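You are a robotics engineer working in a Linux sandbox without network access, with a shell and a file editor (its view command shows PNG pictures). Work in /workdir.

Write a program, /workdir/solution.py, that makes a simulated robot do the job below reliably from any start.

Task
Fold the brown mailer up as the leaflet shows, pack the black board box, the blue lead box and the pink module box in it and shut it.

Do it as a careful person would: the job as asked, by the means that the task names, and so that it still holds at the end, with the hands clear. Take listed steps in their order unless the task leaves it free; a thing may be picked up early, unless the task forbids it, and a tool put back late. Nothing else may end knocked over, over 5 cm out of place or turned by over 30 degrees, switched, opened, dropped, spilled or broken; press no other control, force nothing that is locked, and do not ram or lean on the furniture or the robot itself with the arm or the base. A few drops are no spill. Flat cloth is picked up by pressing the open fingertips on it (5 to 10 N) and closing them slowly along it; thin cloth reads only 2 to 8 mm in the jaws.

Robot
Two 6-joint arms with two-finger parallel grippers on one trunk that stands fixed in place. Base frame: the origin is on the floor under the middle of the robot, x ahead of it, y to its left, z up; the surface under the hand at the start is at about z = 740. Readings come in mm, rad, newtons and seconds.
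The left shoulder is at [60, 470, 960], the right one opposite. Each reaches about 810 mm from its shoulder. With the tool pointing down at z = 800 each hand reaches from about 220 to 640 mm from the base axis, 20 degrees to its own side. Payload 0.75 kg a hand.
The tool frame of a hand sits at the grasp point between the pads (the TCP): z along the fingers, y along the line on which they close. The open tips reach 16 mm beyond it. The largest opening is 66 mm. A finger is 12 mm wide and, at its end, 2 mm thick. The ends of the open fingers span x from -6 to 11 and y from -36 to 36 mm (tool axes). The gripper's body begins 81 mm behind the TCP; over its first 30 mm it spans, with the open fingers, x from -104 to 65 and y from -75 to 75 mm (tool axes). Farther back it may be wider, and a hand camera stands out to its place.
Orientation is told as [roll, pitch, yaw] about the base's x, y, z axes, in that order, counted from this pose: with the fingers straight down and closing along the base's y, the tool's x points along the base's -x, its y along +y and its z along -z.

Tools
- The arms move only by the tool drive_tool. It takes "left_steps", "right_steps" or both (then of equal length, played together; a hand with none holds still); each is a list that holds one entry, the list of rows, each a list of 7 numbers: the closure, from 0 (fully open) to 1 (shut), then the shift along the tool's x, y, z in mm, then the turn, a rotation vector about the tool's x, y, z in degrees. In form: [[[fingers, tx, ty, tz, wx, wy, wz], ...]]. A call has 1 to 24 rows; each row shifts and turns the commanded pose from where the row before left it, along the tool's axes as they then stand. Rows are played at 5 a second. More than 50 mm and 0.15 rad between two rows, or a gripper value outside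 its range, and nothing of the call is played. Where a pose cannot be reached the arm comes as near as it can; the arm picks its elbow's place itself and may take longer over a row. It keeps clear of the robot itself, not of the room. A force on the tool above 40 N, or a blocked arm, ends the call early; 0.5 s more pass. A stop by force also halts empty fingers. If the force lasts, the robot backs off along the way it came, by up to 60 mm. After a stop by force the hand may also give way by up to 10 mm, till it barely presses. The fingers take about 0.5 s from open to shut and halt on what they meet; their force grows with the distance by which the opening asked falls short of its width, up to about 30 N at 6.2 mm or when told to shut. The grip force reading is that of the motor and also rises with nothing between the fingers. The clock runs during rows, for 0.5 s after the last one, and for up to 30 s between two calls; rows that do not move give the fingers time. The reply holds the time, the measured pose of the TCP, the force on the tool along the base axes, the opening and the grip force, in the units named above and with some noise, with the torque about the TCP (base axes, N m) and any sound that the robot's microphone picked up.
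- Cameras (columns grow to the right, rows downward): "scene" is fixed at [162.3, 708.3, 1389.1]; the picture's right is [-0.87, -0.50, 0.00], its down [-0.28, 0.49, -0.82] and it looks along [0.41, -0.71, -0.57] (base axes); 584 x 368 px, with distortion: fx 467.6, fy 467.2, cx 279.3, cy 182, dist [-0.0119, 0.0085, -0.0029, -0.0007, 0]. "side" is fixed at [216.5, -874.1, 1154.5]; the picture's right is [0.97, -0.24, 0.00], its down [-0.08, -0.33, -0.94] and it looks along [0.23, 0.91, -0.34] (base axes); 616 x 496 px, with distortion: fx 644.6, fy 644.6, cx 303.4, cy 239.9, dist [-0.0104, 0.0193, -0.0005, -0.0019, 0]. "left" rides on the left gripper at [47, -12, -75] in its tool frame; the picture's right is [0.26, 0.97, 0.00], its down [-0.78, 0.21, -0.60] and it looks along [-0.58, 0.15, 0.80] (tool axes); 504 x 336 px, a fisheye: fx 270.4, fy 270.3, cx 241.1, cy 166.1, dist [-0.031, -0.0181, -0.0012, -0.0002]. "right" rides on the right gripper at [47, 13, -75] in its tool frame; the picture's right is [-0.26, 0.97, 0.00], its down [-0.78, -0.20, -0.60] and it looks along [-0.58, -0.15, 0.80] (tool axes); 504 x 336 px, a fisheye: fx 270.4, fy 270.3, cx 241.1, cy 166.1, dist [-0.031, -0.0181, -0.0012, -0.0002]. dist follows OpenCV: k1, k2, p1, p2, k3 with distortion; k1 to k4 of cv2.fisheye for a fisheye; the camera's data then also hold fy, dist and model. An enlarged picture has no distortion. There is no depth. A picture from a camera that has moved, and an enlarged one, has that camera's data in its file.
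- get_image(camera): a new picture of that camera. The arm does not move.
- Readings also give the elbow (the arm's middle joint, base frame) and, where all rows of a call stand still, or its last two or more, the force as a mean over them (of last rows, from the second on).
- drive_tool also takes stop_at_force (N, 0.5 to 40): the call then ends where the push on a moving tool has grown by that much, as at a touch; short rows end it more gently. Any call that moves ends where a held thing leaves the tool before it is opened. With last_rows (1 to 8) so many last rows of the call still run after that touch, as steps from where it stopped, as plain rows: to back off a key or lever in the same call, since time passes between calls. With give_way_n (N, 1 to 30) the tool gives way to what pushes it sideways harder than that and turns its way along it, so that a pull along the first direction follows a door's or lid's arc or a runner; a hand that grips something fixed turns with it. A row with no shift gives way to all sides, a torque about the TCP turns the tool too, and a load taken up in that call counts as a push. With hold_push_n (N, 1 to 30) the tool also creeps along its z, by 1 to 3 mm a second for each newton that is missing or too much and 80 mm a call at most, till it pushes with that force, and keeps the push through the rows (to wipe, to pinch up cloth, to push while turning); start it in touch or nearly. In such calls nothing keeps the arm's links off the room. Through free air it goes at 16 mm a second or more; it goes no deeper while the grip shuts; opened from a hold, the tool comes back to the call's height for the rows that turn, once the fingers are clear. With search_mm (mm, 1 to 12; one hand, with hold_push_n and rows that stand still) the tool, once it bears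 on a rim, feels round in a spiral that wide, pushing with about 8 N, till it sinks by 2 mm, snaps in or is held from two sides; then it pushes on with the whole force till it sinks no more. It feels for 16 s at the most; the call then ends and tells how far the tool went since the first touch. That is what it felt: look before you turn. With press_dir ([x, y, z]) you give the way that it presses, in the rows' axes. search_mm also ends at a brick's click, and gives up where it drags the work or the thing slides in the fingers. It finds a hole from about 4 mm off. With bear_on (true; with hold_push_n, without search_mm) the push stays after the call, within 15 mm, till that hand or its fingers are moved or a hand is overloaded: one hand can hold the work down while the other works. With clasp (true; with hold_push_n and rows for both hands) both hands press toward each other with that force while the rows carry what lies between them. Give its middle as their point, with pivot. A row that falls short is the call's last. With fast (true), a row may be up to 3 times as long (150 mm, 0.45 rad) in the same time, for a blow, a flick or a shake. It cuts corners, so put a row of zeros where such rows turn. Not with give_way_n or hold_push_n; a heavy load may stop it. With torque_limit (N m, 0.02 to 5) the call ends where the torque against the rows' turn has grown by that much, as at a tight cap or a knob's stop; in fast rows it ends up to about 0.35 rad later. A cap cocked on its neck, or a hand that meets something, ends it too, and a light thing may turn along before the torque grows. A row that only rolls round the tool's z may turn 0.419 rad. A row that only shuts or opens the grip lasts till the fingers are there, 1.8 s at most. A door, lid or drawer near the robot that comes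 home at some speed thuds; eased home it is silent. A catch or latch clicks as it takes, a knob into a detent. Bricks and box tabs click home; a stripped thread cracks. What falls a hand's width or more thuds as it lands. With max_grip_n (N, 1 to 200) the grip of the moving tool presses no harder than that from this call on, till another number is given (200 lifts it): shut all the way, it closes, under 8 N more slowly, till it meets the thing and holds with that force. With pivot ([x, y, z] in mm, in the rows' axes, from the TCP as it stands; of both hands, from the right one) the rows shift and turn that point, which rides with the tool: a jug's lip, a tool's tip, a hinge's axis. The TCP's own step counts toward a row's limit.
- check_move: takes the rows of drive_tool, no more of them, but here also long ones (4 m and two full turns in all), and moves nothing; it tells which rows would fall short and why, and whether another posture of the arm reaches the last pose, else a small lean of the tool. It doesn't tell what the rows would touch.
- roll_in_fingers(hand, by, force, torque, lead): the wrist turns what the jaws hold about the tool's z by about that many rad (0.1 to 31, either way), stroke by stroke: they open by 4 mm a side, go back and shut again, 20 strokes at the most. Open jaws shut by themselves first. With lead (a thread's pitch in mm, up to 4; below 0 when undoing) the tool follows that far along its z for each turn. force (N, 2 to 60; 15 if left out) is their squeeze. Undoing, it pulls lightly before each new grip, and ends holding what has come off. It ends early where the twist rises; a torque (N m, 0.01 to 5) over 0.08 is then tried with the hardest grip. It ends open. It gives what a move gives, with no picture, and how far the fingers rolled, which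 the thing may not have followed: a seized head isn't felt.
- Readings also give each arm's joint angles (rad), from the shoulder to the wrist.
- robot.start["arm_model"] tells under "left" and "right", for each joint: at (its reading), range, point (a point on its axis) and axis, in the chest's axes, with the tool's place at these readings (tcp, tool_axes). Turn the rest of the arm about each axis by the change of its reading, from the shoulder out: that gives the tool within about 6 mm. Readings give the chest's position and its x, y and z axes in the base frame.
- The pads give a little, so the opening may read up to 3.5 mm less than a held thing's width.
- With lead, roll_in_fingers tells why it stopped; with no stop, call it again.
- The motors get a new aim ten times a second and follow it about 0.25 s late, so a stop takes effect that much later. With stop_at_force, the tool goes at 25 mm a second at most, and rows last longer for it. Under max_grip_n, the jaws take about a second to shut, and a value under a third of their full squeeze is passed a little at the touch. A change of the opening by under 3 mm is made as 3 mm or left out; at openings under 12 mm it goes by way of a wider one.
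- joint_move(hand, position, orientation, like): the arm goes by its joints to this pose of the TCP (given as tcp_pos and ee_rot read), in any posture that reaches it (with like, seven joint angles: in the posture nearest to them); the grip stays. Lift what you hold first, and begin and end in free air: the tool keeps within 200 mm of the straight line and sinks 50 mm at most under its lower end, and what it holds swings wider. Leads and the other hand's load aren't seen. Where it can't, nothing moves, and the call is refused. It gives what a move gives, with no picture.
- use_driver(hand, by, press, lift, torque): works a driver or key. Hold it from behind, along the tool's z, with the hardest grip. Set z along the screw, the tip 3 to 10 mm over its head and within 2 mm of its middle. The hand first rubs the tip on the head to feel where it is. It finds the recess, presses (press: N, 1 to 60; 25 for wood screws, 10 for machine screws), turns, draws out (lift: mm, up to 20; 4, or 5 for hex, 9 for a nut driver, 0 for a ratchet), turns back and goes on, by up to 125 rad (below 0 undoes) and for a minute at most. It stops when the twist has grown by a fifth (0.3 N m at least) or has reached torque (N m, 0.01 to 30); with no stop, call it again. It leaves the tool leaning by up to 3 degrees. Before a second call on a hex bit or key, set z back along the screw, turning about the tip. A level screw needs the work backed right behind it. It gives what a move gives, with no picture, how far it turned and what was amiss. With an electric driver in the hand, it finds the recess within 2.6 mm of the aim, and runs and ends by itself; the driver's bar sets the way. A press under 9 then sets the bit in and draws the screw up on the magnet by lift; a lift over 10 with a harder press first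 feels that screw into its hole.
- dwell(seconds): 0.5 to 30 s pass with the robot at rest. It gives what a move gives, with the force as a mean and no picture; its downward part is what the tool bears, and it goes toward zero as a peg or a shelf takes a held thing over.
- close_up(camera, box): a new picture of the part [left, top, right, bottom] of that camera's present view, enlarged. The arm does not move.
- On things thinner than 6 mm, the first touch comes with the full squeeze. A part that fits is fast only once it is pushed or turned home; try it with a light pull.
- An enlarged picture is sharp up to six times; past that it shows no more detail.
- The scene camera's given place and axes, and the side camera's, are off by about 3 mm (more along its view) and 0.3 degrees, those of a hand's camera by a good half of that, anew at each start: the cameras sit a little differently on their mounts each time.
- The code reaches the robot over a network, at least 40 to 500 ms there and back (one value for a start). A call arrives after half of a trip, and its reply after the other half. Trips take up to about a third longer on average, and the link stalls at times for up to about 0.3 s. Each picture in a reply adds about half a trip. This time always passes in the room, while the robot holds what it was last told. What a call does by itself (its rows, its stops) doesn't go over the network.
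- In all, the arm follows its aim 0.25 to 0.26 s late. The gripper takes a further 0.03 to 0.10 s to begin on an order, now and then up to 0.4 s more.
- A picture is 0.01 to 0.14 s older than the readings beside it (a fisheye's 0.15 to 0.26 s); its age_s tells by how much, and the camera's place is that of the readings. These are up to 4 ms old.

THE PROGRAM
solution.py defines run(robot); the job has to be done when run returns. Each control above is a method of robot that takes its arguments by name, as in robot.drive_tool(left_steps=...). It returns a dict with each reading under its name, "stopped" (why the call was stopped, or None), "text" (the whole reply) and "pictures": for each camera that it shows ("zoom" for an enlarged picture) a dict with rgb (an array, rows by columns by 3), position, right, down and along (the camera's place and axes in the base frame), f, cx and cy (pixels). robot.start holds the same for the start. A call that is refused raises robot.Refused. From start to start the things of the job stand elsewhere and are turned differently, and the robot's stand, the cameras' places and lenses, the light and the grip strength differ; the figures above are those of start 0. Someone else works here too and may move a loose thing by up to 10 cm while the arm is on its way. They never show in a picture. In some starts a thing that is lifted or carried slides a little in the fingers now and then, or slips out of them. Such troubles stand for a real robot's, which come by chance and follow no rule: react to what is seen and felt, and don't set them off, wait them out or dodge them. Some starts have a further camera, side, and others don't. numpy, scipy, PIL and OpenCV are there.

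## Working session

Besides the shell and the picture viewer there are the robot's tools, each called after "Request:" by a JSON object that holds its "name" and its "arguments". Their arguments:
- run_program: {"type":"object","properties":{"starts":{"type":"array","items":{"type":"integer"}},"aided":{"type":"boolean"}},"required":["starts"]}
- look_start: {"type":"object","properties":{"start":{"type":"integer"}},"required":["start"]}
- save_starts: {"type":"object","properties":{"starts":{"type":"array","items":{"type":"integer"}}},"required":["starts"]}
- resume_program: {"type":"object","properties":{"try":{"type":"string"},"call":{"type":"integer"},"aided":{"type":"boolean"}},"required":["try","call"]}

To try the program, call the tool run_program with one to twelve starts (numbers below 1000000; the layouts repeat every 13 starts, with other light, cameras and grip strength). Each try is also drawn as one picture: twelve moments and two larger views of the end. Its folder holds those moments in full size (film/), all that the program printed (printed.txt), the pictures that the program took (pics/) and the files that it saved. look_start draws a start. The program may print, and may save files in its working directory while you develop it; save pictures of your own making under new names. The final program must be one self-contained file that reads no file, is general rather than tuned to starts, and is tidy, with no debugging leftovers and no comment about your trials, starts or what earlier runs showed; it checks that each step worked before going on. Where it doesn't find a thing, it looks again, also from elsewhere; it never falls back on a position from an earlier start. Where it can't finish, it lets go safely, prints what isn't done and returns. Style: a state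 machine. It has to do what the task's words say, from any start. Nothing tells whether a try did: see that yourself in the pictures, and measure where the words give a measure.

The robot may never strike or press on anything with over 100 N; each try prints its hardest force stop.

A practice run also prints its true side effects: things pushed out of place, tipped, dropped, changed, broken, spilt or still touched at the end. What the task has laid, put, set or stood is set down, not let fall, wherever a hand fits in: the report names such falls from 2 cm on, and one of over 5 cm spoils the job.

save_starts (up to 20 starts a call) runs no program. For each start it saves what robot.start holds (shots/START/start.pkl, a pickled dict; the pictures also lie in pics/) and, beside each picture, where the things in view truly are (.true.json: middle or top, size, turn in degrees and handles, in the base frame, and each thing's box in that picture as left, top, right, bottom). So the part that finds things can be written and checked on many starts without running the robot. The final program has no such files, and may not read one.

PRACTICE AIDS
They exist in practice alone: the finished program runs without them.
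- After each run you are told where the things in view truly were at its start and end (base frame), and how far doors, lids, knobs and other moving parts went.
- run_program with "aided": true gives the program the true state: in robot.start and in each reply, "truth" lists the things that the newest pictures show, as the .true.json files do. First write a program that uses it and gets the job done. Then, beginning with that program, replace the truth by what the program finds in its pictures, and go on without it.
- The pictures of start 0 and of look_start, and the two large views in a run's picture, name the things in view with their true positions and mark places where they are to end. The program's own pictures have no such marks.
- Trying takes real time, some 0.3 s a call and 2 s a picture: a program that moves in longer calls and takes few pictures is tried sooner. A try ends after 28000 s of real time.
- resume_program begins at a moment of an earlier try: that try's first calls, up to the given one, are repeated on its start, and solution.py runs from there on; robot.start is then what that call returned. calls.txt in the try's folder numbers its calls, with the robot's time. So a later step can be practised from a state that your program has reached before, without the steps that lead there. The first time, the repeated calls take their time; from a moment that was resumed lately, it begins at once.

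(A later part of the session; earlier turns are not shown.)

```bash
cd /workdir && cat parts/40_job* && cat dev/harness.py | head -120
```

```text
# ---------------------------------------------------------------- the job

HOLD = 19.0         # N asked of a hand that pins the mailer
LIGHT_HOLD = 14.0
SETTING_TIME = 15   # s for which a crease is kept overbent, so that it springs back less
WALL_TIME = 45      # the same for the front and the back wall
MIDDLE_U = 4.0      # the middle of the room that the tuck flap leaves
GRIP_OFFSET = 6.0   # a box is held this far off its middle, to keep the hand from the lid
OVERVIEW = ((-30, 260, 250), (-160, 160, 280))      # places of a hand's camera, from the mailer
FLAP_VIEWS = {"target": (0, 150, 30), "eyes": ((-40, 330, 230), (-150, 200, 230))}
LID_VIEWS = {"target": (30, 0, 110), "eyes": ((-40, 250, 320), (-130, 170, 330))}
BACK_WALL_PLACE, BOX_PLACE = (330, -20), (398, -20)     # where the arms reach the work best
PACKING = {"black": -40, "blue": 42, "pink": 1.5}       # the order, and the places across the floor
TABLE_VIEWS = [((260, 300, 1060), (440, 340, TABLE)), ((360, 260, 1060), (600, 240, TABLE)),
               ((290, 400, 1040), (360, 420, TABLE)), ((330, 170, 1070), (420, 40, TABLE)),
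               ((420, 380, 1040), (600, 380, TABLE)), ((420, 170, 1090), (620, 60, TABLE))]
TABLE_MAP = table_grid(10)
WORK_AREA = {"right": -365, "left": 275}     # the hands sweep low between these y
LIFT_STEPS = np.r_[6.5:20:0.75, 20:40:1.25]


class Workplace:
    """What is known of the things on the table, and the moves and looks that all steps share."""

    def __init__(self, robot):
        self.body = Body(robot)
        self.arms, self.move = self.body.arms, self.body.move
        self.eyes = Eyes(robot, self.body)
        self.mailer, self.items, self.held = None, dict.fromkeys(SIZES), None
        self.bare, self.pinning = np.zeros(TABLE_MAP.shape[:2], bool), None

    def angle(self, hand, *creases):
        return sum(self.mailer.angles[sided(hand, name)] for name in creases)

    def at(self, hand, u, v, z, pose=None, push=None, finger=0.0, **more):
        """A goal in the mailer's frame, told for the left hand and mirrored for the right."""
        s, m = SIGN[hand], self.mailer
        if pose is not None:
            more["axes"] = m.axes @ attitude(hand, *pose)
        if push is not None:
            more["force"] = m.axes @ (np.array(push, float) * [1, s, 1])
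        return Goal(m.to_base([u, s * v, z]), finger=s * finger, **more)

    def on(self, hand, panel, point, angles, pose=None, push=None, ride=False, **more):
        """A goal at a point of a panel, told in the flat blank, for the creases at these angles.
        The push turns with the panel; the pose does so with ride."""
        s = SIGN[hand]
        folded = self.mailer.supposing({sided(hand, name): a for name, a in angles.items()})
        rot, shift = folded.frames()[sided(hand, panel)]
        goal = self.at(hand, 0, 0, 0, pose, **more)
        goal.point = rot @ (np.array(point, float) * [1, s, 1]) + shift
        if ride:
            goal.axes = rot @ attitude(hand, *pose)
        if push is not None:
            goal.force = rot @ (np.array(push, float) * [1, s, 1])
        return goal

    def place_of(self, hand, finger=0.0):
        """Where the fingertips are, in the terms of at()."""
        tip, axes = self.arms[hand].pose()
        return self.mailer.to_local(tip + SIGN[hand] * finger * axes[:, 1]) * [1, SIGN[hand], 1]

    def pin(self, hand, above, near, onto, down, look=True):
        """Pin the mailer to the table, making sure on the way that it lies where it did."""
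        self.move({hand: above})
        if look:
            self.glance()
        self.move({hand: near}, settle=True)
        self.move({hand: [onto, Goal(force=-down * UP, rows=2)]})
        self.pinning = hand
        if look:
            self.glance()

    def hold(self, hand, u, v, pose, back=0, down=HOLD, look=True):
        """Pin a flat panel with the shut fingertips."""
        self.pin(hand, [self.at(hand, u - back, v, 75, pose, grip=1.0)],
                 [self.at(hand, u - back, v, 20), self.at(hand, u, v, 16)],
                 self.at(hand, u, v, 4, pace=6), down, look)

    def hold_rim(self, hand, down=LIGHT_HOLD):
        """Pin a side wall with one fingertip on its top and the other outside it."""
        def at(v, z, **more):
            return self.at(hand, 10, v, z, (0, 55, 0), finger=-6.5, grip=0.8, **more)

        self.pin(hand, [at(140, 100)], [at(112, 66), at(99.5, 66, pace=4)], at(99.5, 60, pace=3), down)

    def let_go(self, *hands, height=70):
        self.move({hand: [Goal(force=np.zeros(3), rows=2), Goal(shift=8 * UP, pace=4),
                          Goal(shift=(height - 8) * UP)] for hand in hands})

    def reach_in(self, hand, u, v, pose, back=10, down=HOLD):
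        """Pin the floor between the standing walls."""
        self.move({hand: [self.gate(hand, grip=1.0), self.at(hand, u - back - 10, v + 20, 125, pose)]})
        self.hold(hand, u, v, pose, back, down)

    def reach_out(self, hand):
        v = self.place_of(hand)[1]
        self.move({hand: [Goal(force=np.zeros(3), rows=2), Goal(shift=10 * UP, pace=5),
                          self.at(hand, -5, v, 30), self.at(hand, -20, v + 10, 125),
                          self.at(hand, -60, 210, 140), self.at(hand, -60, 210, 140, (0, 10, 0, 60))]})

    def withdraw(self, hand):
        """Take a hand back from whatever it touches. It keeps a box that it holds."""
        arm, gap = self.arms[hand], self.body.gap(hand)
        carrying = self.held is not None and self.held.hand == hand
        grip = None if carrying or gap < 1 else max(0.0, 1 - (gap + 14) / 66)
        self.move({hand: [Goal(force=np.zeros(3), rows=3), Goal(grip=grip, rows=3)]},
                  **({} if carrying else {"max_grip_n": 200}))
        tip, axes = arm.pose(arm.aim)
        if not carrying and self.mailer and np.linalg.norm(tip - self.mailer.origin) < 320:
            with suppress(Trouble):
                self.move({hand: [Goal(shift=8 * UP, pace=4), Goal(shift=-60 * axes[:, 2], pace=15)]})
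        self.move({hand: [Goal(shift=max(0, TABLE + 130 - arm.pose()[0][2]) * UP, pace=20)]})
        if self.mailer and self.mailer.angles["back"] > 30:
            self.move({hand: [self.aside(hand)]})

    def withdraw_both(self):
        """The hand that pins the mailer leaves last, so that the other does not drag it along."""
        for hand in sorted(HANDS, key=lambda hand: hand == self.pinning):
            with suppress(Trouble, self.body.robot.Refused):
                self.withdraw(hand)

    def aside(self, hand):
        """A place beside the box from which the way to all others is free."""
        return self.at(hand, -50, 230, 130)

    def gate(self, hand, **more):
        """The place from which a hand goes into the box, with its slim side to the lid."""
        return self.at(hand, -60, 210, 130, (0, 15, 10, 190), **more)

    def wait(self, seconds):
        for left in range(seconds, 0, -30):
            self.body.robot.dwell(seconds=min(left, 30))

    def brace(self, hand, push, rows=4, down=HOLD):
        """The goal for the holding hand that answers this push of the working hand."""
        force = self.mailer.axes @ (np.array(push, float) * [1, SIGN[hand], 1])
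        return {OTHER[hand]: [Goal(force=-down * UP - force, rows=rows)]}

    def meet_edge(self, hand, u, v, push):
        """Push the outer finger along the table against the edge of a flat flap, firmly enough
        to lift that edge by friction. Gives the height at which the fingertip reads there.
        It comes aslant, since a tip that is pushed away from the shoulder digs in."""
        def at(z, off=0, **more):
            return self.at(hand, u + 0.8 * off, v + off, z, finger=JAW, **more)

        self.move({hand: [at(70, 10, pose=(0, 8), grip=0.0), at(13, 10)]}, settle=True)
        self.move({hand: [at(-3, 10, pace=5, push=(0, 0, -2)), Goal(rows=2)]})
        level = self.place_of(hand, JAW)[2]
        self.move({hand: [at(level - 1, push=(0, -push, -2.5), rows=7), Goal(rows=3)],
                   **self.brace(hand, (0, -0.85 * push, 0), rows=8)})
        say(self,hand,f'met {level:.1f}',JAW)
        felt = np.clip(self.place_of(hand, JAW)[1] - v - 3, -8, 1)
        self.mailer = self.mailer.changed(PLACE, SIGN[hand] * felt * self.mailer.axes[:2, 1])
        self.move({hand: [at(level - 1, rows=3),
                          *(at(level + rise, push=(0, -push, 0), rows=6) for rise in (1, 3, 5))]})
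        return level

    # ------------------------------------------------------------ looking

    def viewpoint(self, hand, eye, target):
        """The goal that puts a hand's camera at eye, with the target just off the fingertips."""
        x, y, z = np.subtract(target, eye)
        lean = np.degrees(np.arctan2(-SIGN[hand] * y, -z))
        axes = attitude(hand, 0, lean, np.degrees(np.arctan2(x, np.hypot(y, z))) - 19)
        return Goal(eye + axes @ [-47, 0, 91], axes, grip=0.0, force=np.zeros(3))

    def look_at_mailer(self, hands=HANDS, target=(20, 0, 30), eyes=OVERVIEW):
        """Pictures from these hands, each from several places, and from the fixed cameras."""
        origin = np.clip(self.mailer.origin, [340, -70, TABLE], [420, 30, TABLE])
        views = []
        for eye in eyes:
            self.move({hand: [self.viewpoint(hand, origin + np.multiply(eye, [1, SIGN[hand], 1]),
                                             self.mailer.to_base(np.multiply(target, [1, SIGN[hand], 1]))),
                              Goal(rows=2)] for hand in hands})
            views += self.eyes.look(*hands)
        return views + self.eyes.look(*self.eyes.fixed, middle=self.mailer.to_base([30, 0, 60]))

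    def inspect(self, creases=(), hands=HANDS, **aim):
        """Measure where the mailer lies and how far these creases are folded."""
        views = self.look_at_mailer(hands, **aim)
        before(self,views,creases)
        self.mailer = track(views, self.mailer, creases)
        after(self,creases)

    def glance(self):
        """Make sure, without moving a hand, that the mailer lies where it was last seen."""
        views = self.eyes.look(*HANDS, *self.eyes.fixed, middle=self.mailer.to_base([30, 0, 60]))
        note(self,'GLANCE',views=views)
        if has_moved(views, self.mailer):
            raise Trouble("the mailer has been moved")

    def survey(self):
        """Find the blank, and learn from it where the hands and cameras truly are."""
        first = [self.eyes.shoot(name) for name in self.eyes.nudges]
        self.eyes.learn_colours(first)
        blank, _ = find_blank(first)
        x, y = np.clip([blank.x, blank.y], [330, -70], [380, 30])
        views = []
        for dx, dy, z, *pose in ((-30, 150, 160, 30, 30, -15), (0, 140, 120, 0, 20, 0),
                                 (-40, 150, 170, -25, 0, -8), (20, 150, 110, -55, 0, 15),
                                 (50, 190, 140, -85, 0, 0), (-50, 175, 165, -72, 0, 5),
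                                 (-40, 170, 190, 0, 35, 0)):
            self.move({hand: [Goal(np.array([x + dx, y + s * dy, TABLE + z]),
                                   attitude(hand, *pose), grip=0.0), Goal(rows=2)]
                       for hand, s in SIGN.items()})
            views += [self.eyes.shoot(hand) for hand in HANDS]
        views += [self.eyes.shoot(name, blank.to_base([70, 0, 0])) for name in self.eyes.fixed]
        self.eyes.learn_colours(views)
        blank, score = find_blank(views)
        mailer, agree = self.eyes.calibrate(views, blank)
        if score < 0.55 or agree < 800:
            raise Trouble("the flat mailer is not to be seen")
        if any(has_moved(list(map(self.eyes.placed, part)), mailer) for part in (first, views[-4:])):
            raise Trouble("the mailer has been moved")
        self.mailer = mailer
        note(self, 'survey', score, agree, [np.degrees(a.offsets) for a in self.arms.values()], views=views)

    def lost(self):
        return [name for name, item in self.items.items() if not item]

    def is_inside(self, item, margin=0):
        return (np.abs(self.mailer.to_local(item.centre)[:2]) - [WALL_U, WALL_V] < margin).all()

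    def look_into_tray(self, hand):
        """Look for the lost boxes from over the folded mailer's floor."""
        self.move({hand: [self.gate(hand, grip=0.0)]})
        for v in (45, 15):
            self.move({hand: [self.at(hand, -6, v, 110, (0, 0, 16, 180)), Goal(rows=2)]})
            views = self.eyes.look(hand); note(self,'inbox',self.lost(),views=views)
            self.items.update({name: find_in_tray(views, self.mailer, name) for name in self.lost()})
        self.move({hand: [self.gate(hand)]})

    def find_items(self):
        """Look from one place after another till the lost boxes are found."""
        for hand in HANDS:
            if self.lost() and min(self.angle(side, "outer") for side in HANDS) > 80:
                self.look_into_tray(hand)
        for eye, target in TABLE_VIEWS:
            if not self.lost():
                return
            self.move({hand: [self.viewpoint(hand, np.multiply(eye, [1, s, 1]),
                                             np.multiply(target, [1, s, 1])), Goal(rows=2)]
                       for hand, s in SIGN.items()})
            views = self.eyes.look(*HANDS, *self.eyes.fixed)
            note(self,'table',views=views)
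            for cam in views:
                self.bare = self.bare | is_table(sample(cam["colours"], project(cam, TABLE_MAP)))
            self.items.update({name: find_item(views, name) for name in self.lost()})
        if self.lost():
            raise Trouble(f"the {self.lost()[0]} box is not to be seen")

    # ------------------------------------------------------------ sliding

    def press_points(self, start, end, pose):
        """Two places of the mailer, far apart, that the hands reach all along a slide: on the
        top of a side wall that stands, else on flat card."""
        rims = {hand: (10, s * 99.5) for hand, s in SIGN.items() if self.angle(hand, "outer") > 80}
        spots = [(0, s * v) for v in (195, 145) for hand, s in SIGN.items() if hand not in rims]
        if max(start.angles.values()) < 10:
            spots += [(u, s * v) for u, v in ((-80, 70), (85, 70), (170, 60), (240, 45))
                      for s in (1, -1)]

        def fits(hand, spot):
            tips = [mailer.to_base([*spot, CARD]) for mailer in (start, end)]
            return all(tip[0] > 250 and self.arms[hand].spare_reach(
                tip + 70 * UP, attitude(hand, *pose)) > 5 for tip in tips)

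        def width(pair):
            return min((m.axes[:2, :2] @ np.subtract(*pair))[1] for m in (start, end))

        lefts, rights = ([rims[hand]] if hand in rims else [spot for spot in spots if fits(hand, spot)]
                         for hand in HANDS)
        pairs = [(a, b) for a in lefts for b in rights]
        if not pairs or max(map(width, pairs)) < 130:
            raise Trouble("the mailer lies out of reach")
        return dict(zip(HANDS, max(pairs, key=width)))

    def slide(self, x, y, heading):
        """Draw the mailer toward a place with a fingertip of each hand, by 40 degrees at most.
        Tips that push away from the robot dig in, so they trail and press less."""
        start = self.mailer
        way = np.array([x - start.x, y - start.y, wrap(heading - start.heading)])
        way[2] = np.clip(way[2], -40, 40)
        stages = [start.changed(PLACE, part * way) for part in np.linspace(0, 1, 7)]
        pose = (0, 20, -12 if way[0] > 20 else 0)

        def over(hand, spot, z, **more):
            return Goal(start.to_base([*spot, z]), attitude(hand, *pose), grip=1.0, **more)

        def drawing(hand):
            arm = self.arms[hand]
            tips = [mailer.to_base(start.to_local(arm.pose(arm.aim)[0])) for mailer in stages]
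            ease = np.clip(self.body.load(hand) - 12, 0, 12) * (tips[-1][0] > tips[0][0] + 15)
            return [Goal(tip + 0.8 * ease * UP, force=1.7 * unit(tip - before) - 6 * UP, pace=10)
                    for before, tip in zip(tips, tips[1:])]

        for hand, spot in self.press_points(start, stages[-1], pose).items():
            if self.angle(hand, "outer") > 80:
                self.hold_rim(hand, 6)
            else:
                self.pin(hand, [over(hand, spot, 70)], [over(hand, spot, 14)],
                         over(hand, spot, 1, pace=5), 6, look=hand == "left")
        self.move({hand: drawing(hand) for hand in HANDS})
        for h in HANDS: say(self,h,'drew')
        self.mailer = stages[-1]
        self.let_go(*HANDS)


# ======== development harness
import pickle, base64, zlib, copy, os, time, traceback
DRY=False
np.set_printoptions(precision=1, suppress=True, linewidth=170)
def log(*a):
    if not DRY:
        with open('log.txt','a') as f: print(*a,file=f)
class Tap:
    def __init__(s, robot, n=0): s._r=robot; s.n=n; s.start=robot.start; s.Refused=robot.Refused; s.truth={}; s.fresh={}; s.film=0; s.t=0
    def __getattr__(s, k):
        def f(**kw):
            r=getattr(s._r,k)(**kw); s.n+=1; s.t=r.get('time',s.t)
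            if k=='dwell': s.fresh={}
            if r.get('truth'): s.truth={t['name']:t for t in r['truth']}; s.fresh.update(s.truth)
            if k=='drive_tool':
                extra=[l for l in r['text'].split('\n') if l and not l.startswith(('left_','right_','chest','time','left joints','right joints','stops so far'))]
                if extra: log('   !',s.n,[e[:150] for e in extra])
            return r
        return f
def short(n): return ''.join(w[0] for w in n.split()).upper() if ' ' in n else n
TN={'brown mailer '+k:v for k,v in {'front wall':'front','back wall':'back','lid':'lid','tuck flap':'tuck'}.items()}
for _s in HANDS:
    for k,v in {'front ear':'front ear','back ear':'back ear','outer wall':'outer','wall top':'rim','inner wall':'inner','lid wing':'wing','wing':'wing'}.items(): TN[f'brown mailer {_s} {k}']=f'{_s} {v}'
CEN={'back':(85.3,0),'lid':(169.5,0),'tuck':(249,0),'front':(-85.3,0)}
for _s,_g in SIGN.items(): CEN.update({f'{_s} {k}':(u,_g*v) for k,(u,v) in {'back ear':(84.5,124.5),'front ear':(-84.5,124.5),'wing':(168,115),'outer':(0,132.3),'rim':(0,164.7),'inner':(0,196.3)}.items()})
def infer(A,T,m):
    C={TN.get(n,n):np.array(t['centre']) for n,t in T.items() if 'now' in t}
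    def chain(n): return [] if n=='floor' else [n]+chain(PANELS[n][0])
    miss=sorted({k for n in C if n in CEN for k in chain(n)}-set(A))
    if not miss: return
    def res(x):
        f=Mailer(*m['centre'][:2],m['yaw']+90,{**dict.fromkeys(CREASES,0),**{k:v for k,v in A.items() if k in CEN},**dict(zip(miss,x))},m['centre'][2]-1.5).frames()
        return np.concatenate([f[n][0]@[*CEN[n],1.5]+f[n][1]-c for n,c in C.items() if n in CEN]+[x*.003])
    A.update(zip(miss,least_squares(res,np.full(len(miss),50.)).x))
def true_state(T):
    m=T.get('brown mailer'); A={TN[n]:t['now'] for n,t in T.items() if 'now' in t and n in TN}
    if m: infer(A,T,m)
    return m,A
def told(m,A): return f"{(*m['centre'],wrap(m['yaw']+90),m['tilt']) if m else None} "+' '.join(f"{short(n)}={a:.0f}" for n,a in sorted(A.items()) if abs(a)>2.5)
def see(j, tag='', at=(0,0,50), size=520, cam='side', save=True):
    tap=j.body.robot
    if DRY or not AIDED or not SEE: return
    if cam not in j.cams: cam='scene'
    c=j.cams[cam]; d=j.mailer.to_base(at)-c['position']; z=d@c['along']
    u=c['cx']+c['f']*(d@c['right'])/z; v=c['cy']+c['f']*(d@c['down'])/z; w=c['f']*size/z/2; H,W=c['shape']; h=w*H/W
    try: p=tap.close_up(camera=cam,box=[int(b) for b in [max(0,u-w),max(0,v-h),min(W,u+w),min(H,v+h)]])['pictures']['zoom']
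    except tap.Refused: return
    if save: cv2.imwrite(f's{tap.film:02d}.png',p['rgb'][:,:,::-1]); tap.film+=1
    log('  T',tap.film-1 if save else '',tag,told(*true_state(tap.truth)))
def say(j, hand, tag='', finger=0.):
    a=j.arms[hand]; p,R=a.pose(); M=j.mailer.axes
    log('    ',tag,hand[0],j.mailer.to_local(p+R[:,1]*finger*SIGN[hand]),'lag',a.lag()@M,'F',np.array(j.body.reply[hand+'_ft_force'])@M,'gap',j.body.gap(hand))
def packed(views): return [dict({k:v for k,v in c.items() if k not in('rgb','colours','hidden')},**({'hid':np.packbits(c['hidden'])} if 'hidden' in c else {}),png=cv2.imencode('.png',c['rgb'])[1]) for c in views]
def note(j,tag,*a,views=None,**more):
    log(tag,*a); tap=j.body.robot
    if views and not DRY: pickle.dump(dict(tag=tag,views=packed(views),white=j.eyes.white,truth=dict(tap.fresh),mailer=vars(j.mailer),job=plain(j),**more),open(f'look{tap.n:04d}.pk','wb'))
def plain(o):
    if isinstance(o,(Body,Eyes,Arm,Kinematics,Mailer,Job,Item)): return ('@',type(o).__name__,{k:plain(v) for k,v in vars(o).items() if k not in('robot','move') and not(k in('arms','body') and isinstance(o,Eyes)) and not(k=='arms' and isinstance(o,Job))})
    if isinstance(o,dict): return {k:plain(v) for k,v in o.items() if k not in('pictures','rgb','colours','truth')}
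    return o
def revive(o):
    if isinstance(o,tuple) and len(o)==3 and isinstance(o[0],str) and o[0]=='@':
        c=globals()[o[1]]; x=c.__new__(c); vars(x).update(revive(o[2])); return x
    if isinstance(o,dict): return {k:revive(v) for k,v in o.items()}
    return o
class Stop(Exception): pass
UNTIL=None
def mark(j, state):
    n=j.body.robot.n; tag='_'.join(str(s if isinstance(s,str) else s[0]) for s in state)+str(j.tried(*state)+1)
    if not DRY: pickle.dump((n,dict(job=plain(j),state=state)),open(f'mark_{tag}.pk','wb')); log('MARK',tag,n,f't={j.body.robot.t:.0f}')
    j.trail=getattr(j,'trail',[])+[tag]
    if UNTIL and tag.startswith(UNTIL): raise Stop(tag)
def oops(j,e):
    log('TROUBLE',e,[f.name for f in traceback.extract_tb(e.__traceback__)][1:])
    if DRY: raise e
def before(j,views,creases):
    tap=j.body.robot
    if DRY: return
    tap.seen=dict(tap.fresh); tap.fresh={}
    pickle.dump(dict(tag='LOOK',views=packed(views),white=j.eyes.white,truth=tap.seen,mailer=copy.deepcopy(vars(j.mailer)),creases=list(creases)),open(f'look{tap.n:04d}.pk','wb'))
def after(j,creases):
    tap=j.body.robot; m=j.mailer
    if DRY: return
    t,A=true_state(tap.seen); e=''
    if t: e=f"err {m.x-t['centre'][0]:.1f} {m.y-t['centre'][1]:.1f} {wrap(m.heading-t['yaw']-90):.1f}"
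    log('LOOK',tap.n,f'{m.x:.0f} {m.y:.0f} {m.heading:.1f}',e,*[f"{short(c)}={m.angles[c]:.0f}"+(f"({A[c]:.0f})" if c in A else '') for c in creases],'|',*[f"{short(n)}={a:.0f}" for n,a in sorted(A.items()) if abs(a)>2.5 and n not in creases and abs(a-m.angles[n])>3])
    if t and j.tried('pack','black'):
        tm=Mailer(*t['centre'][:2],t['yaw']+90); log('  items',*[f"{n.split()[0]} {tm.to_local(i['centre'])} {wrap(i['yaw']-tm.heading,180):.0f} t{i['tilt']}" for n,i in tap.seen.items() if n.split()[0] in SIZES and 'box' in n and abs(tm.to_local(i['centre'])[1])<110])
def inbox(j,hand,name):
    if not DRY: vs=j.eyes.look(hand); note(j,'inbox',name,titem(j,name),views=vs); find_item(vs,name)
def run(robot):
    j=begin(robot); t=time.time(); j.trail=[]
    try:
        failed=j.work(STATE)
        if failed: j.give_up(failed)
        else: print('ALL DONE')
    except Stop: pass
    print(' '.join(t for t in j.trail if not t.endswith('1') and not t.startswith('centre')),'..',j.trail[-1]); log('real',time.time()-t)
STATE=('survey',)
def begin(robot):
    global AIDED,STATE
    AIDED='truth' in robot.start or bool(RESUME)
    if RESUME:
        n,st=pickle.loads(zlib.decompress(base64.b64decode(RESUME))); j=revive(st['job']); STATE=st['state']; tap=Tap(robot,n)
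        j.body.robot=j.eyes.robot=tap; j.arms=j.eyes.arms=j.body.arms; j.move=j.body.move; j.eyes.body=j.body; j.packed=set(j.packed); j.pinning=None
        for i in j.items.values():
            if i and not hasattr(i,'floor'): i.floor=TABLE
        return j
    j=Job(Tap(robot)); j.cams={k:dict({a:b for a,b in v.items() if a!='rgb'},shape=v['rgb'].shape[:2]) for k,v in robot.start['pictures'].items()}
    return j
SEE=False; AIDED=True
def titem(j,name,_=0):
    for n,t in j.body.robot.truth.items():
        if n.startswith(name): return 'true',t['centre'],t['yaw'],t['tilt']
```

```bash
cd /workdir && tail -30 runs/089_start112/calls.txt | cut -c1-220; cat dev/mk.py; echo "" | python3 dev/mk.py
```

```text
897 1676.0 s get_image
898 1677.1 s drive_tool
899 1678.0 s drive_tool
900 1678.8 s drive_tool
901 1680.2 s drive_tool
902 1681.5 s drive_tool
903 1683.3 s drive_tool
904 1684.8 s drive_tool
905 1686.2 s drive_tool
906 1688.1 s drive_tool
907 1690.2 s drive_tool
908 1691.0 s drive_tool
909 1692.8 s drive_tool
910 1698.5 s drive_tool
911 1700.3 s drive_tool
912 1700.5 s get_image
913 1700.7 s get_image
914 1702.8 s drive_tool
915 1702.9 s get_image
916 1703.2 s get_image
917 1703.4 s close_up
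918 1703.6 s close_up
919 1707.9 s drive_tool
920 1709.8 s drive_tool
921 1710.6 s drive_tool
922 1712.5 s drive_tool
923 1714.3 s drive_tool
924 1716.6 s drive_tool
925 1717.5 s drive_tool
926 1719.3 s drive_tool
#!/usr/bin/env python3
# mk.py [run mark] < experiment
import sys,glob,base64,zlib,pickle
src=''.join(open(f).read() for f in sorted(glob.glob('/workdir/parts/*.py')))+open('/workdir/dev/harness.py').read()
res=''
if len(sys.argv)>2:
    f=glob.glob(f'/workdir/runs/{sys.argv[1]}*/mark_{sys.argv[2]}.pk')[0]; raw=open(f,'rb').read()
    res=base64.b64encode(zlib.compress(raw)).decode(); print(f.split('/')[-2],'call',pickle.loads(raw)[0])
exp=sys.stdin.read(); open('/workdir/tmp/exp.py','w').write(exp)
out=src+f'RESUME={res!r}\n'+exp; compile(out,'s','exec'); open('/workdir/solution.py','w').write(out)
```

Request:
{"name": "run_program", "arguments": {"starts": [112,111], "aided": true}}

```text
start 112: the program ran to its end; ended at 1758 s after 906 calls; force stops 0; side effects: none; picture: runs/090_start112/film.png
truly, at the start (base frame, mm): brown mailer middle [357.0, -28.0, 741.0], turned -60.0 degrees; black board box middle [362.0, -307.0, 749.0], turned -28.0 degrees; brown mailer inside top [360.0, -26.0, 743.0], turned -60.0 degrees; blue lead box middle [461.0, 249.0, 750.0], turned -11.0 degrees; pink module box middle [526.0, -339.0, 757.0], turned 49.0 degrees; brown mailer left outer wall middle [290.0, 86.0, 741.0], turned to -0.0 degrees (shut 90.0, open 0.0); brown mailer left back ear middle [366.0, 122.0, 741.0], turned to 0.0 degrees (shut 90.0, open 0.0); brown mailer back wall middle [431.0, 15.0, 741.0], turned to -0.0 degrees (shut 90.0, open 0.0); brown mailer left wall top middle [273.0, 114.0, 741.0], turned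 to 0.0 degrees (shut 90.0, open 0.0); brown mailer left front ear middle [221.0, 37.0, 741.0], turned to -0.0 degrees (shut 90.0, open 0.0); brown mailer front wall middle [283.0, -71.0, 741.0], turned to 0.0 degrees (shut 90.0, open 0.0); brown mailer left inner wall middle [257.0, 141.0, 741.0], turned to 0.0 degrees (shut 90.0, open 0.0); brown mailer left lid wing middle [447.0, 156.0, 741.0], turned to 0.0 degrees (shut 90.0, open 0.0); brown mailer lid middle [503.0, 57.0, 741.0], turned to -0.0 degrees (shut 90.0, open 0.0); brown mailer right inner wall middle [456.0, -198.0, 741.0], turned to 0.0 degrees (shut 90.0, open 0.0); brown mailer right front ear middle [347.0, -178.0, 741.0], turned to -0.0 degrees (shut 90.0, open 0.0)
truly, at the end (base frame, mm): brown mailer middle [418.0, -15.0, 741.0], turned -88.0 degrees; black board box middle [431.0, -66.0, 752.0], turned 7.0 degrees; brown mailer inside top [422.0, -14.0, 743.0], turned -88.0 degrees; blue lead box middle [423.0, 45.0, 753.0], turned -1.0 degrees; pink module box middle [424.0, -8.0, 760.0], turned -176.0 degrees; brown mailer right wall top middle [422.0, -115.0, 799.0], turned to 92.3 degrees (shut 90.0, open 0.0); brown mailer left wall top middle [414.0, 86.0, 800.0], turned to 85.6 degrees (shut 90.0, open 0.0); brown mailer right front ear middle [390.0, -116.0, 769.0], turned to 89.5 degrees (shut 90.0, open 0.0); brown mailer left front ear middle [382.0, 84.0, 769.0], turned to 89.6 degrees (shut 90.0, open 0.0); brown mailer right lid wing middle [422.0, -104.0, 776.0], turned to 95.3 degrees (shut 90.0, open 0.0); brown mailer right outer wall middle [422.0, -118.0, 771.0], turned to 89.5 degrees (shut 90.0, open 0.0); brown mailer right inner wall middle [422.0, -111.0, 771.0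], turned to 87.0 degrees (shut 90.0, open 0.0); brown mailer left lid wing middle [415.0, 77.0, 776.0], turned to 90.5 degrees (shut 90.0, open 0.0); brown mailer left outer wall middle [414.0, 89.0, 771.0], turned to 89.5 degrees (shut 90.0, open 0.0); brown mailer left inner wall middle [414.0, 82.0, 772.0], turned to 93.7 degrees (shut 90.0, open 0.0); brown mailer lid middle [419.0, -14.0, 797.0], turned to 91.5 degrees (shut 90.0, open 0.0)
truly, parts that move: brown mailer left outer wall turns from 90 (shut) to 0 (open) degrees: -0 at the start, -0.1 to 90.5 on the way, 89.5 at the end; brown mailer left back ear turns from 90 (shut) to 0 (open) degrees: 0 at the start, -73.2 to 148.9 on the way, 89.5 at the end; brown mailer back wall turns from 90 (shut) to 0 (open) degrees: -0 at the start, -0.1 to 160.6 on the way, 91.3 at the end; brown mailer left wall top turns from 90 (shut) to 0 (open) degrees: 0 at the start, -0.8 to 98.9 on the way, 85.6 at the end; brown mailer left front ear turns from 90 (shut) to 0 (open) degrees: -0 at the start, -70.2 to 157.1 on the way, 89.6 at the end; brown mailer front wall turns from 90 (shut) to 0 (open) degrees: 0 at the start, 0 to 159.9 on the way, 89.4 at the end; brown mailer left inner wall turns from 90 (shut) to 0 (open) degrees: 0 at the start, -0.3 to 109.4 on the way, 93.7 at the end; brown mailer left lid wing turns from 90 (shut) to 0 (open) degrees: 0 at the start, 0 to 151.6 on the way, 90.5 at the end
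ALL DONE
 .. lid1

start 111: the program ran to its end; ended at 1743 s after 849 calls; force stops 0; side effects: none; picture: runs/090_start111/film.png
truly, at the start (base frame, mm): brown mailer middle [344.0, -89.0, 741.0], turned -66.0 degrees; black board box middle [668.0, -170.0, 749.0], turned -155.0 degrees; brown mailer inside top [347.0, -87.0, 743.0], turned -66.0 degrees; blue lead box middle [407.0, 271.0, 750.0], turned -6.0 degrees; pink module box middle [327.0, -406.0, 757.0], turned 159.0 degrees; brown mailer left back ear middle [370.0, 59.0, 741.0], turned to 0.0 degrees (shut 90.0, open 0.0); brown mailer right inner wall middle [424.0, -268.0, 741.0], turned to 0.0 degrees (shut 90.0, open 0.0); brown mailer left outer wall middle [290.0, 32.0, 741.0], turned to -0.0 degrees (shut 90.0, open 0.0); brown mailer left wall top middle [276.0, 62.0, 741.0], turned to 0.0 degrees (shut 90.0, open 0.0); brown mailer right wall top middle [411.0, -239.0, 741.0], turned to 0.0 degrees (shut 90.0, open 0.0); brown mailer left inner wall middle [264.0, 91.0, 741.0], turned to 0.0 degrees (shut 90.0, open 0.0); brown mailer right front ear middle [318.0, -237.0, 741.0], turned to -0.0 degrees (shut 90.0, open 0.0); brown mailer right outer wall middle [398.0, -210.0, 741.0], turned to -0.0 degrees (shut 90.0, open 0.0); brown mailer left lid wing middle [453.0, 84.0, 741.0], turned to 0.0 degrees (shut 90.0, open 0.0); brown mailer back wall middle [422.0, -54.0, 741.0], turned to -0.0 degrees (shut 90.0, open 0.0); brown mailer left front ear middle [216.0, -9.0, 741.0], turned to -0.0 degrees (shut 90.0, open 0.0)
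truly, at the end (base frame, mm): brown mailer middle [412.0, -26.0, 741.0], turned -88.0 degrees; black board box middle [420.0, -78.0, 752.0], turned -175.0 degrees; brown mailer inside top [416.0, -26.0, 743.0], turned -88.0 degrees; blue lead box middle [413.0, 29.0, 753.0], turned 2.0 degrees; pink module box middle [416.0, -25.0, 760.0], turned 3.0 degrees; brown mailer right wall top middle [416.0, -126.0, 799.0], turned to 92.5 degrees (shut 90.0, open 0.0); brown mailer left wall top middle [408.0, 74.0, 799.0], turned to 92.6 degrees (shut 90.0, open 0.0); brown mailer right front ear middle [384.0, -127.0, 769.0], turned to 89.5 degrees (shut 90.0, open 0.0); brown mailer left front ear middle [376.0, 73.0, 769.0], turned to 89.6 degrees (shut 90.0, open 0.0); brown mailer right lid wing middle [416.0, -117.0, 776.0], turned to 91.0 degrees (shut 90.0, open 0.0); brown mailer left lid wing middle [409.0, 65.0, 776.0], turned to 93.7 degrees (shut 90.0, open 0.0); brown mailer right outer wall middle [416.0, -129.0, 771.0], turned to 89.5 degrees (shut 90.0, open 0.0); brown mailer right inner wall middle [416.0, -122.0, 771.0], turned to 86.8 degrees (shut 90.0, open 0.0); brown mailer left outer wall middle [408.0, 78.0, 771.0], turned to 89.5 degrees (shut 90.0, open 0.0); brown mailer left inner wall middle [408.0, 70.0, 771.0], turned to 86.6 degrees (shut 90.0, open 0.0); brown mailer lid middle [412.0, -26.0, 797.0], turned to 91.5 degrees (shut 90.0, open 0.0)
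truly, parts that move: brown mailer left back ear turns from 90 (shut) to 0 (open) degrees: 0 at the start, -69.6 to 151.3 on the way, 89.5 at the end; brown mailer right inner wall turns from 90 (shut) to 0 (open) degrees: 0 at the start, 0 to 108.1 on the way, 86.8 at the end; brown mailer left outer wall turns from 90 (shut) to 0 (open) degrees: -0 at the start, -0.2 to 90.5 on the way, 89.5 at the end; brown mailer left wall top turns from 90 (shut) to 0 (open) degrees: 0 at the start, -1 to 98.5 on the way, 92.6 at the end; brown mailer right wall top turns from 90 (shut) to 0 (open) degrees: 0 at the start, -0.2 to 98.7 on the way, 92.5 at the end; brown mailer left inner wall turns from 90 (shut) to 0 (open) degrees: 0 at the start, -0.1 to 109.2 on the way, 86.6 at the end; brown mailer right front ear turns from 90 (shut) to 0 (open) degrees: -0 at the start, -70.9 to 152.2 on the way, 89.5 at the end; brown mailer right outer wall turns from 90 (shut) to 0 (open) degrees: -0 at the start, -0 to 90.5 on the way, 89.5 at the end
ALL DONE
 .. lid1
```

```bash
cd /workdir && awk '$1>=690 && $1<=790 {printf "%s:%s:%s ", $1,$2,substr($4,1,1)}' runs/089_start112/calls.txt; echo; ls runs/089_start112/pics | grep png | tail -75 | tr '\n' ' '; for r in 090_start112 090_start111; do echo; echo $r; grep -A14 "^hover" runs/$r/log.txt | grep "lower\|picked\|hover" | cut -c1-150 | tail -32; done
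```

```text
690:1402.7:g 691:1403.0:c 692:1403.2:c 693:1411.5:d 694:1413.2:d 695:1414.0:d 696:1414.9:d 697:1415.0:g 698:1417.1:d 699:1417.9:d 700:1418.8:d 701:1418.9:g 702:1419.9:d 703:1420.8:d 704:1421.6:d 705:1422.5:d 706:1423.9:d 707:1425.2:d 708:1427.0:d 709:1428.7:d 710:1430.2:d 711:1432.1:d 712:1433.9:d 713:1434.8:d 714:1436.7:d 715:1442.2:d 716:1444.0:d 717:1444.1:g 718:1444.4:g 719:1446.5:d 720:1446.7:g 721:1446.9:g 722:1447.1:c 723:1447.3:c 724:1455.5:d 725:1457.1:d 726:1458.0:d 727:1458.8:d 728:1459.7:d 729:1459.8:g 730:1461.8:d 731:1462.7:d 732:1463.5:d 733:1464.4:d 734:1464.5:g 735:1465.6:d 736:1466.4:d 737:1467.3:d 738:1468.7:d 739:1470.0:d 740:1471.8:d 741:1473.3:d 742:1474.7:d 743:1476.6:d 744:1478.5:d 745:1479.3:d 746:1481.2:d 747:1486.8:d 748:1488.6:d 749:1488.7:g 750:1489.0:g 751:1491.2:d 752:1491.3:g 753:1491.6:g 754:1491.8:c 755:1492.0:c 756:1500.1:d 757:1501.8:d 758:1502.6:d 759:1503.4:d 760:1504.4:d 761:1504.5:g 762:1506.5:d 763:1507.4:d 764:1508.2:d 765:1508.3:g 766:1509.4:d 767:1510.2:d 768:1511.1:d 769:1511.9:d 770:1513.4:d 771:1514.7:d 772:1516.6:d 773:1518.3:d 774:1519.8:d 775:1521.6:d 776:1523.7:d 777:1524.5:d 778:1526.4:d 779:1531.9:d 780:1533.8:d 781:1533.9:g 782:1534.1:g 783:1536.3:d 784:1536.4:g 785:1536.6:g 786:1536.8:c 787:1537.0:c 788:1541.5:d 789:1541.6:g 790:1541.8:g 
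747_right.png 749_left.png 750_right.png 751_zoom.png 752_zoom.png 757_left.png 761_left.png 777_left.png 778_right.png 781_left.png 782_right.png 783_zoom.png 784_zoom.png 790_left.png 795_left.png 810_left.png 811_right.png 813_left.png 814_right.png 815_zoom.png 816_zoom.png 822_left.png 826_left.png 843_left.png 844_right.png 846_left.png 847_right.png 848_zoom.png 849_zoom.png 851_left.png 852_right.png 853_zoom.png 854_zoom.png 859_left.png 860_right.png 861_zoom.png 862_zoom.png 864_left.png 865_right.png 866_zoom.png 867_zoom.png 873_left.png 874_right.png 875_zoom.png 876_zoom.png 880_left.png 881_right.png 883_left.png 884_right.png 885_zoom.png 886_zoom.png 892_left.png 897_left.png 914_left.png 915_right.png 917_left.png 918_right.png 919_zoom.png 920_zoom.png 925_left.png 930_left.png 945_left.png 946_right.png 948_left.png 949_right.png 950_zoom.png 951_zoom.png 956_left.png 960_left.png 976_left.png 977_right.png 979_left.png 980_right.png 981_zoom.png 982_zoom.png 
090_start112
     lower r [ -70.2 -398.8    9.3] lag [-1.6  1.4 -2.1] F [-3.6  0.1  0.7] gap 65.5
     lower r [ -62.7 -399.     6.6] lag [ 3.8  2.3 -0.6] F [-2.9 -0.3  1.1] gap 65.5
     picked r [ -66.6 -398.2    6.6] lag [1.6 1.8 1.6] F [-1.7  0.6  0.3] gap 49.1
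     lower r [ -2.6 -40.8  58.6] lag [ 0.6 -0.6 -4.4] F [-1.3 -2.   1.1] gap 49.1
     lower r [ -2.5 -40.5  49.8] lag [ 0.2 -1.  -4.6] F [-2.8 -3.9  0.7] gap 49.1
     lower r [ -1.1 -41.   35.9] lag [ 1.1 -2.  -5.7] F [-2.5 -3.2  0.2] gap 49.1
     lower r [ -0.2 -39.7  22.9] lag [ 2.8 -1.8 -3.8] F [-0.9 -1.7  0.5] gap 49.1
     lower r [  1.  -38.   17.1] lag [ 5.9  0.3 -0.8] F [0.6 0.5 1.4] gap 49.1
hover blue 110 ('true', [465.0, 328.0, 750.0], 11.0, 0)
hover blue 35.0 ('true', [465.0, 328.0, 750.0], 11.0, 0)
     lower l [ 63.3 338.8  14.5] lag [-1.3 -2.6  2. ] F [-0.9 -0.1  1.1] gap 66.1
     lower l [ 63.7 338.4   5. ] lag [-1.7 -5.   2. ] F [-0.8 -0.8  0.4] gap 66.1
     picked l [ 63.2 340.6   4.9] lag [-0.8 -0.1 -0.1] F [-0.8 -0.1 -0.3] gap 44.6
     lower l [-4.  42.9 64.4] lag [-2.4 -0.8  1.6] F [-0.1  0.   0.3] gap 44.6
     lower l [ 0.1 42.7 50.4] lag [-0.2 -0.1  2. ] F [-2.1  3.9  0.6] gap 44.6
     lower l [-4.  41.2 36.2] lag [-2.2 -0.9  1.2] F [-0.2 -0.2  1.4] gap 44.6
     lower l [ 0.  42.  21.9] lag [-0.2 -0.9  2.1] F [ 0.5 -1.1  0.5] gap 44.6
     lower l [-2.7 43.4 12.1] lag [-0.9  0.5  0.2] F [ 1.4 -0.1  1.3] gap 44.6
     lower l [-1.3 40.1  9.8] lag [-0.2 -1.4  1. ] F [-2.1  4.7  0.4] gap 44.6
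     lower l [-1.1 39.4  8.9] lag [ 0.7 -4.   5.8] F [ 1.4 -2.6  8. ] gap 44.6
hover pink 110 ('true', [522.0, -422.0, 757.0], -174.0, 0)
hover pink 48.0 ('true', [522.0, -422.0, 757.0], -174.0, 0)
     lower r [  83.6 -412.6   24.7] lag [ 2.5  4.1 -2. ] F [-1.1  0.4  0.7] gap 66.1
     lower r [  83.5 -413.6   18.2] lag [ 3.   5.2 -1.8] F [ 0.8 -0.3  1.6] gap 66.1
     picked r [  84.6 -413.    19.2] lag [1.6 1.7 1.2] F [-1.3 -0.8 -0.8] gap 45.4
     lower r [ 1.   5.7 73.4] lag [ 0.9  2.  -4.1] F [-3.9 -4.3 -0.1] gap 45.2
     lower r [ 0.   0.8 61.7] lag [ 2.9  1.3 -5.4] F [ 3.5  5.  -1.6] gap 45.2
     lower r [ 0.5 -0.  52.6] lag [ 5.4 -0.2 -2.7] F [-0.1  0.1  0. ] gap 45.2
     lower r [-1.4  0.6 34.1] lag [ 6.  -1.2 -2.6] F [ 0.6 -0.   1.1] gap 45.2
     lower r [-4.  -0.9 23.4] lag [ 4.  -3.5 -6.2] F [-3.1 -3.4  0.5] gap 45.2
     lower r [-0.6  2.9 23.8] lag [ 5.3 -2.1 -4.3] F [-2.2 -3.4  0.4] gap 45.2
     lower r [ 0.4  4.2 21.3] lag [ 7.8  0.6 -0.1] F [ 0.1 -0.5  4.3] gap 44.8

090_start111
     picked r [ 123.7 -399.     1.8] lag [-1.7  1.5 -3.2] F [-3.  -0.8  1.4] gap 49.1
     lower r [ -0.6 -40.9  58.7] lag [ 1.7  0.5 -3.4] F [ 0.7 -0.   1. ] gap 49.1
     lower r [ -0.4 -41.1  49.9] lag [ 3.3 -0.5 -3.4] F [ 1.6 -0.5  1. ] gap 49.1
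     lower r [ -2.6 -40.2  35.8] lag [ 2.7 -0.7 -4.7] F [ 0.6 -0.7  0.6] gap 49.1
     lower r [ -2.3 -39.8  22.3] lag [ 2.4 -0.5 -3.3] F [-0.4 -0.5  0.8] gap 49.1
     lower r [ -2.  -39.3  14. ] lag [ 2.4  0.2 -3.3] F [-0.  -0.1  1.1] gap 49.1
     lower r [ -2.4 -39.5   9.6] lag [ 2.   0.8 -2.7] F [0.5 0.8 0.9] gap 49.1
     lower r [ -1.9 -40.4   5. ] lag [ 2.2  0.3 -1.7] F [-0.1  0.6  3.8] gap 49.1
hover blue 110 ('true', [405.0, 346.0, 750.0], 11.0, 0)
hover blue 35.0 ('true', [405.0, 346.0, 750.0], 11.0, 0)
     lower l [ 11.8 367.3  14.3] lag [-0.6 -3.   1. ] F [-1.2  0.4  1.2] gap 65.9
     lower l [ 11.7 369.    5.9] lag [-0.2 -3.1  1.9] F [-0.5 -0.2  1.5] gap 65.9
     picked l [ 11.3 368.    6. ] lag [ 0.1 -1.1  1. ] F [ 0.7 -0.8  1.6] gap 44.6
     lower l [-2.2 42.  62.6] lag [-0.7 -0.1 -0.2] F [-1.5  3.5 -0.5] gap 44.6
     lower l [-1.1 39.6 52.6] lag [ 0.2 -2.6  2.4] F [ 0.1 -0.5  0.3] gap 44.6
     lower l [-0.5 40.4 38.3] lag [ 1.8 -4.2  3.6] F [ 0.3 -1.3  0.7] gap 44.6
     lower l [-2.1 44.  19.6] lag [ 1.7 -2.2  2.2] F [ 0.4 -0.1  1.8] gap 44.6
     lower l [-1.  41.8 13.1] lag [ 2.7 -2.4  1.3] F [-2.5  5.6  0.1] gap 44.6
     lower l [-2.2 41.9  9.5] lag [ 2.5 -2.6  1.8] F [ 0.9 -1.5  0.3] gap 44.6
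     lower l [-2.1 41.9  8.4] lag [ 2.3 -2.7  6.2] F [-1.4  4.3  6.2] gap 44.6
hover pink 110 ('true', [327.0, -406.0, 757.0], 159.0, 0)
hover pink 48.0 ('true', [327.0, -406.0, 757.0], 159.0, 0)
     lower r [ -86.6 -378.8   26.3] lag [ 1.3  2.8 -0.4] F [ 0.1 -0.   1.4] gap 65.9
     lower r [ -88.5 -379.7   17.9] lag [ 0.   4.4 -0.5] F [0.8 0.3 1.3] gap 65.9
     picked r [ -85.3 -380.7   18.5] lag [1.9 0.6 0.5] F [ 0.9 -0.4  0.4] gap 41.3
     lower r [-0.7  0.9 73.4] lag [ 1.4  0.4 -2.4] F [0.6 0.8 1.4] gap 41.3
     lower r [-0.9  0.6 61.6] lag [ 2.5 -0.5 -3.8] F [-0.6 -0.9 -0.3] gap 41.3
     lower r [-2.4  1.7 51.1] lag [ 2.1 -0.4 -2.8] F [0.7 1.2 0.9] gap 41.3
     lower r [-2.6  1.9 33.7] lag [ 1.5  0.  -3. ] F [1.8 0.3 0.8] gap 41.3
     lower r [-1.9  1.7 26. ] lag [ 1.6  0.3 -4.1] F [0.  1.5 1.4] gap 41.3
     lower r [-2.1  1.5 23.4] lag [ 1.5  0.3 -2.7] F [-0.2  0.8  0.3] gap 41.3
     lower r [-1.5  1.8 20.7] lag [2.  0.6 1. ] F [-0.9 -2.2  6. ] gap 41.3
```

```bash
cd /workdir && cat parts/25_items* | head -50; cat > solution.py <<'E'
import numpy as np, cv2
def run(robot):
    s=robot.start
    print({k:s[k] for k in ('left_tcp_pos','left_ee_rot','left_ft_force','left_ft_torque','left_finger_gap','left_joint angles')})
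    r=robot.get_image(camera='left'); cv2.imwrite('a.png',r['pictures']['left']['rgb'][:,:,::-1])
    print([(t['name'],t['centre'],t['yaw'],t['tilt']) for t in r.get('truth',[]) if 'blue' in t['name']])
    c=robot.get_image(camera='scene')['pictures']['scene']; cv2.imwrite('b.png',c['rgb'][:,:,::-1])
    d=np.array(s['left_tcp_pos'])-c['position']; z=d@c['along']; u=c['cx']+c['f']*(d@c['right'])/z; v=c['cy']+c['f']*(d@c['down'])/z
    p=robot.close_up(camera='scene',box=[int(u-70),int(max(0,v-60)),int(u+70),int(min(367,v+40))])['pictures']['zoom']; cv2.imwrite('c.png',p['rgb'][:,:,::-1])
E
```

```text
def hidden_pixels(cam, tcp, axes, gap):
    """What the hand's own fingers and the rim of its lens take from its camera's picture."""
    rows, columns = np.indices(cam["rgb"].shape[:2])
    hidden = (np.hypot(columns - cam["cx"], rows - cam["cy"]) > 0.94 * cam["f"]).astype(np.uint8)
    for side in (1, -1):
        points = np.array([(x, side * (gap / 2 + y), z) for z, xs, ys in FINGER_SECTIONS
                           for x in np.linspace(*xs, 5) for y in ys])
        pixels = project(cam, tcp + points @ axes.T)
        cv2.fillConvexPoly(hidden, cv2.convexHull(np.round(pixels).astype(np.int32)), 1)
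    return hidden > 0


# ---------------------------------------------------------------- finding the boxes

def has_colour(name, colours):
    """Where the colours are those of the named box, apart from its label."""
    total = colours.sum(-1) + 0.06
    red, green, blue = np.moveaxis(colours, -1, 0) / total
    if name == "blue":
        return blue - red > 0.09
    if name == "pink":
        return (red - green > 0.04) & (blue - green > 0)
    return (total < 1.35) & (np.abs(blue - red) < 0.09) & (red - green < 0.03)


def item_outline(cam, x, y, heading, size):
    """The part of the table that a box covers as seen from a camera."""
    corners = np.array([(a, b, c) for a in (-0.5, 0.5) for b in (-0.5, 0.5) for c in (0, 1)])
    corners = [x, y, TABLE] + (corners * size) @ turn(UP, heading).T - cam["position"]
    shadow = cam["position"] + corners * ((TABLE - cam["position"][2]) / corners[:, 2:])
    return shadow[cv2.convexHull(shadow[:, :2].astype(np.float32), returnPoints=False)[:, 0], :2]


def beyond_outline(outline, points):
    """How far points lie outside a convex outline; below zero inside it."""
    normals = unit(np.roll(outline, -1, 0) - outline)[:, ::-1] * [1, -1]
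    return (points @ normals.T - (outline * normals).sum(1)).max(1)


def fit_item(cam, name, rim):
    """Fit a box, lying flat or on its side, to points of its outline: (miss in mm, item)."""
    length, width, height = SIZES[name]
    seen, fits = rim.mean(0), []
    for size, doubt in (((length, width, height), 0.0), ((length, height, width), 1.0)):
        def misses(x):
            return beyond_outline(item_outline(cam, *x, size), rim)

        guess = seen + (cam["position"][:2] - seen) * size[2] / 2 / (cam["position"][2] - TABLE)
```

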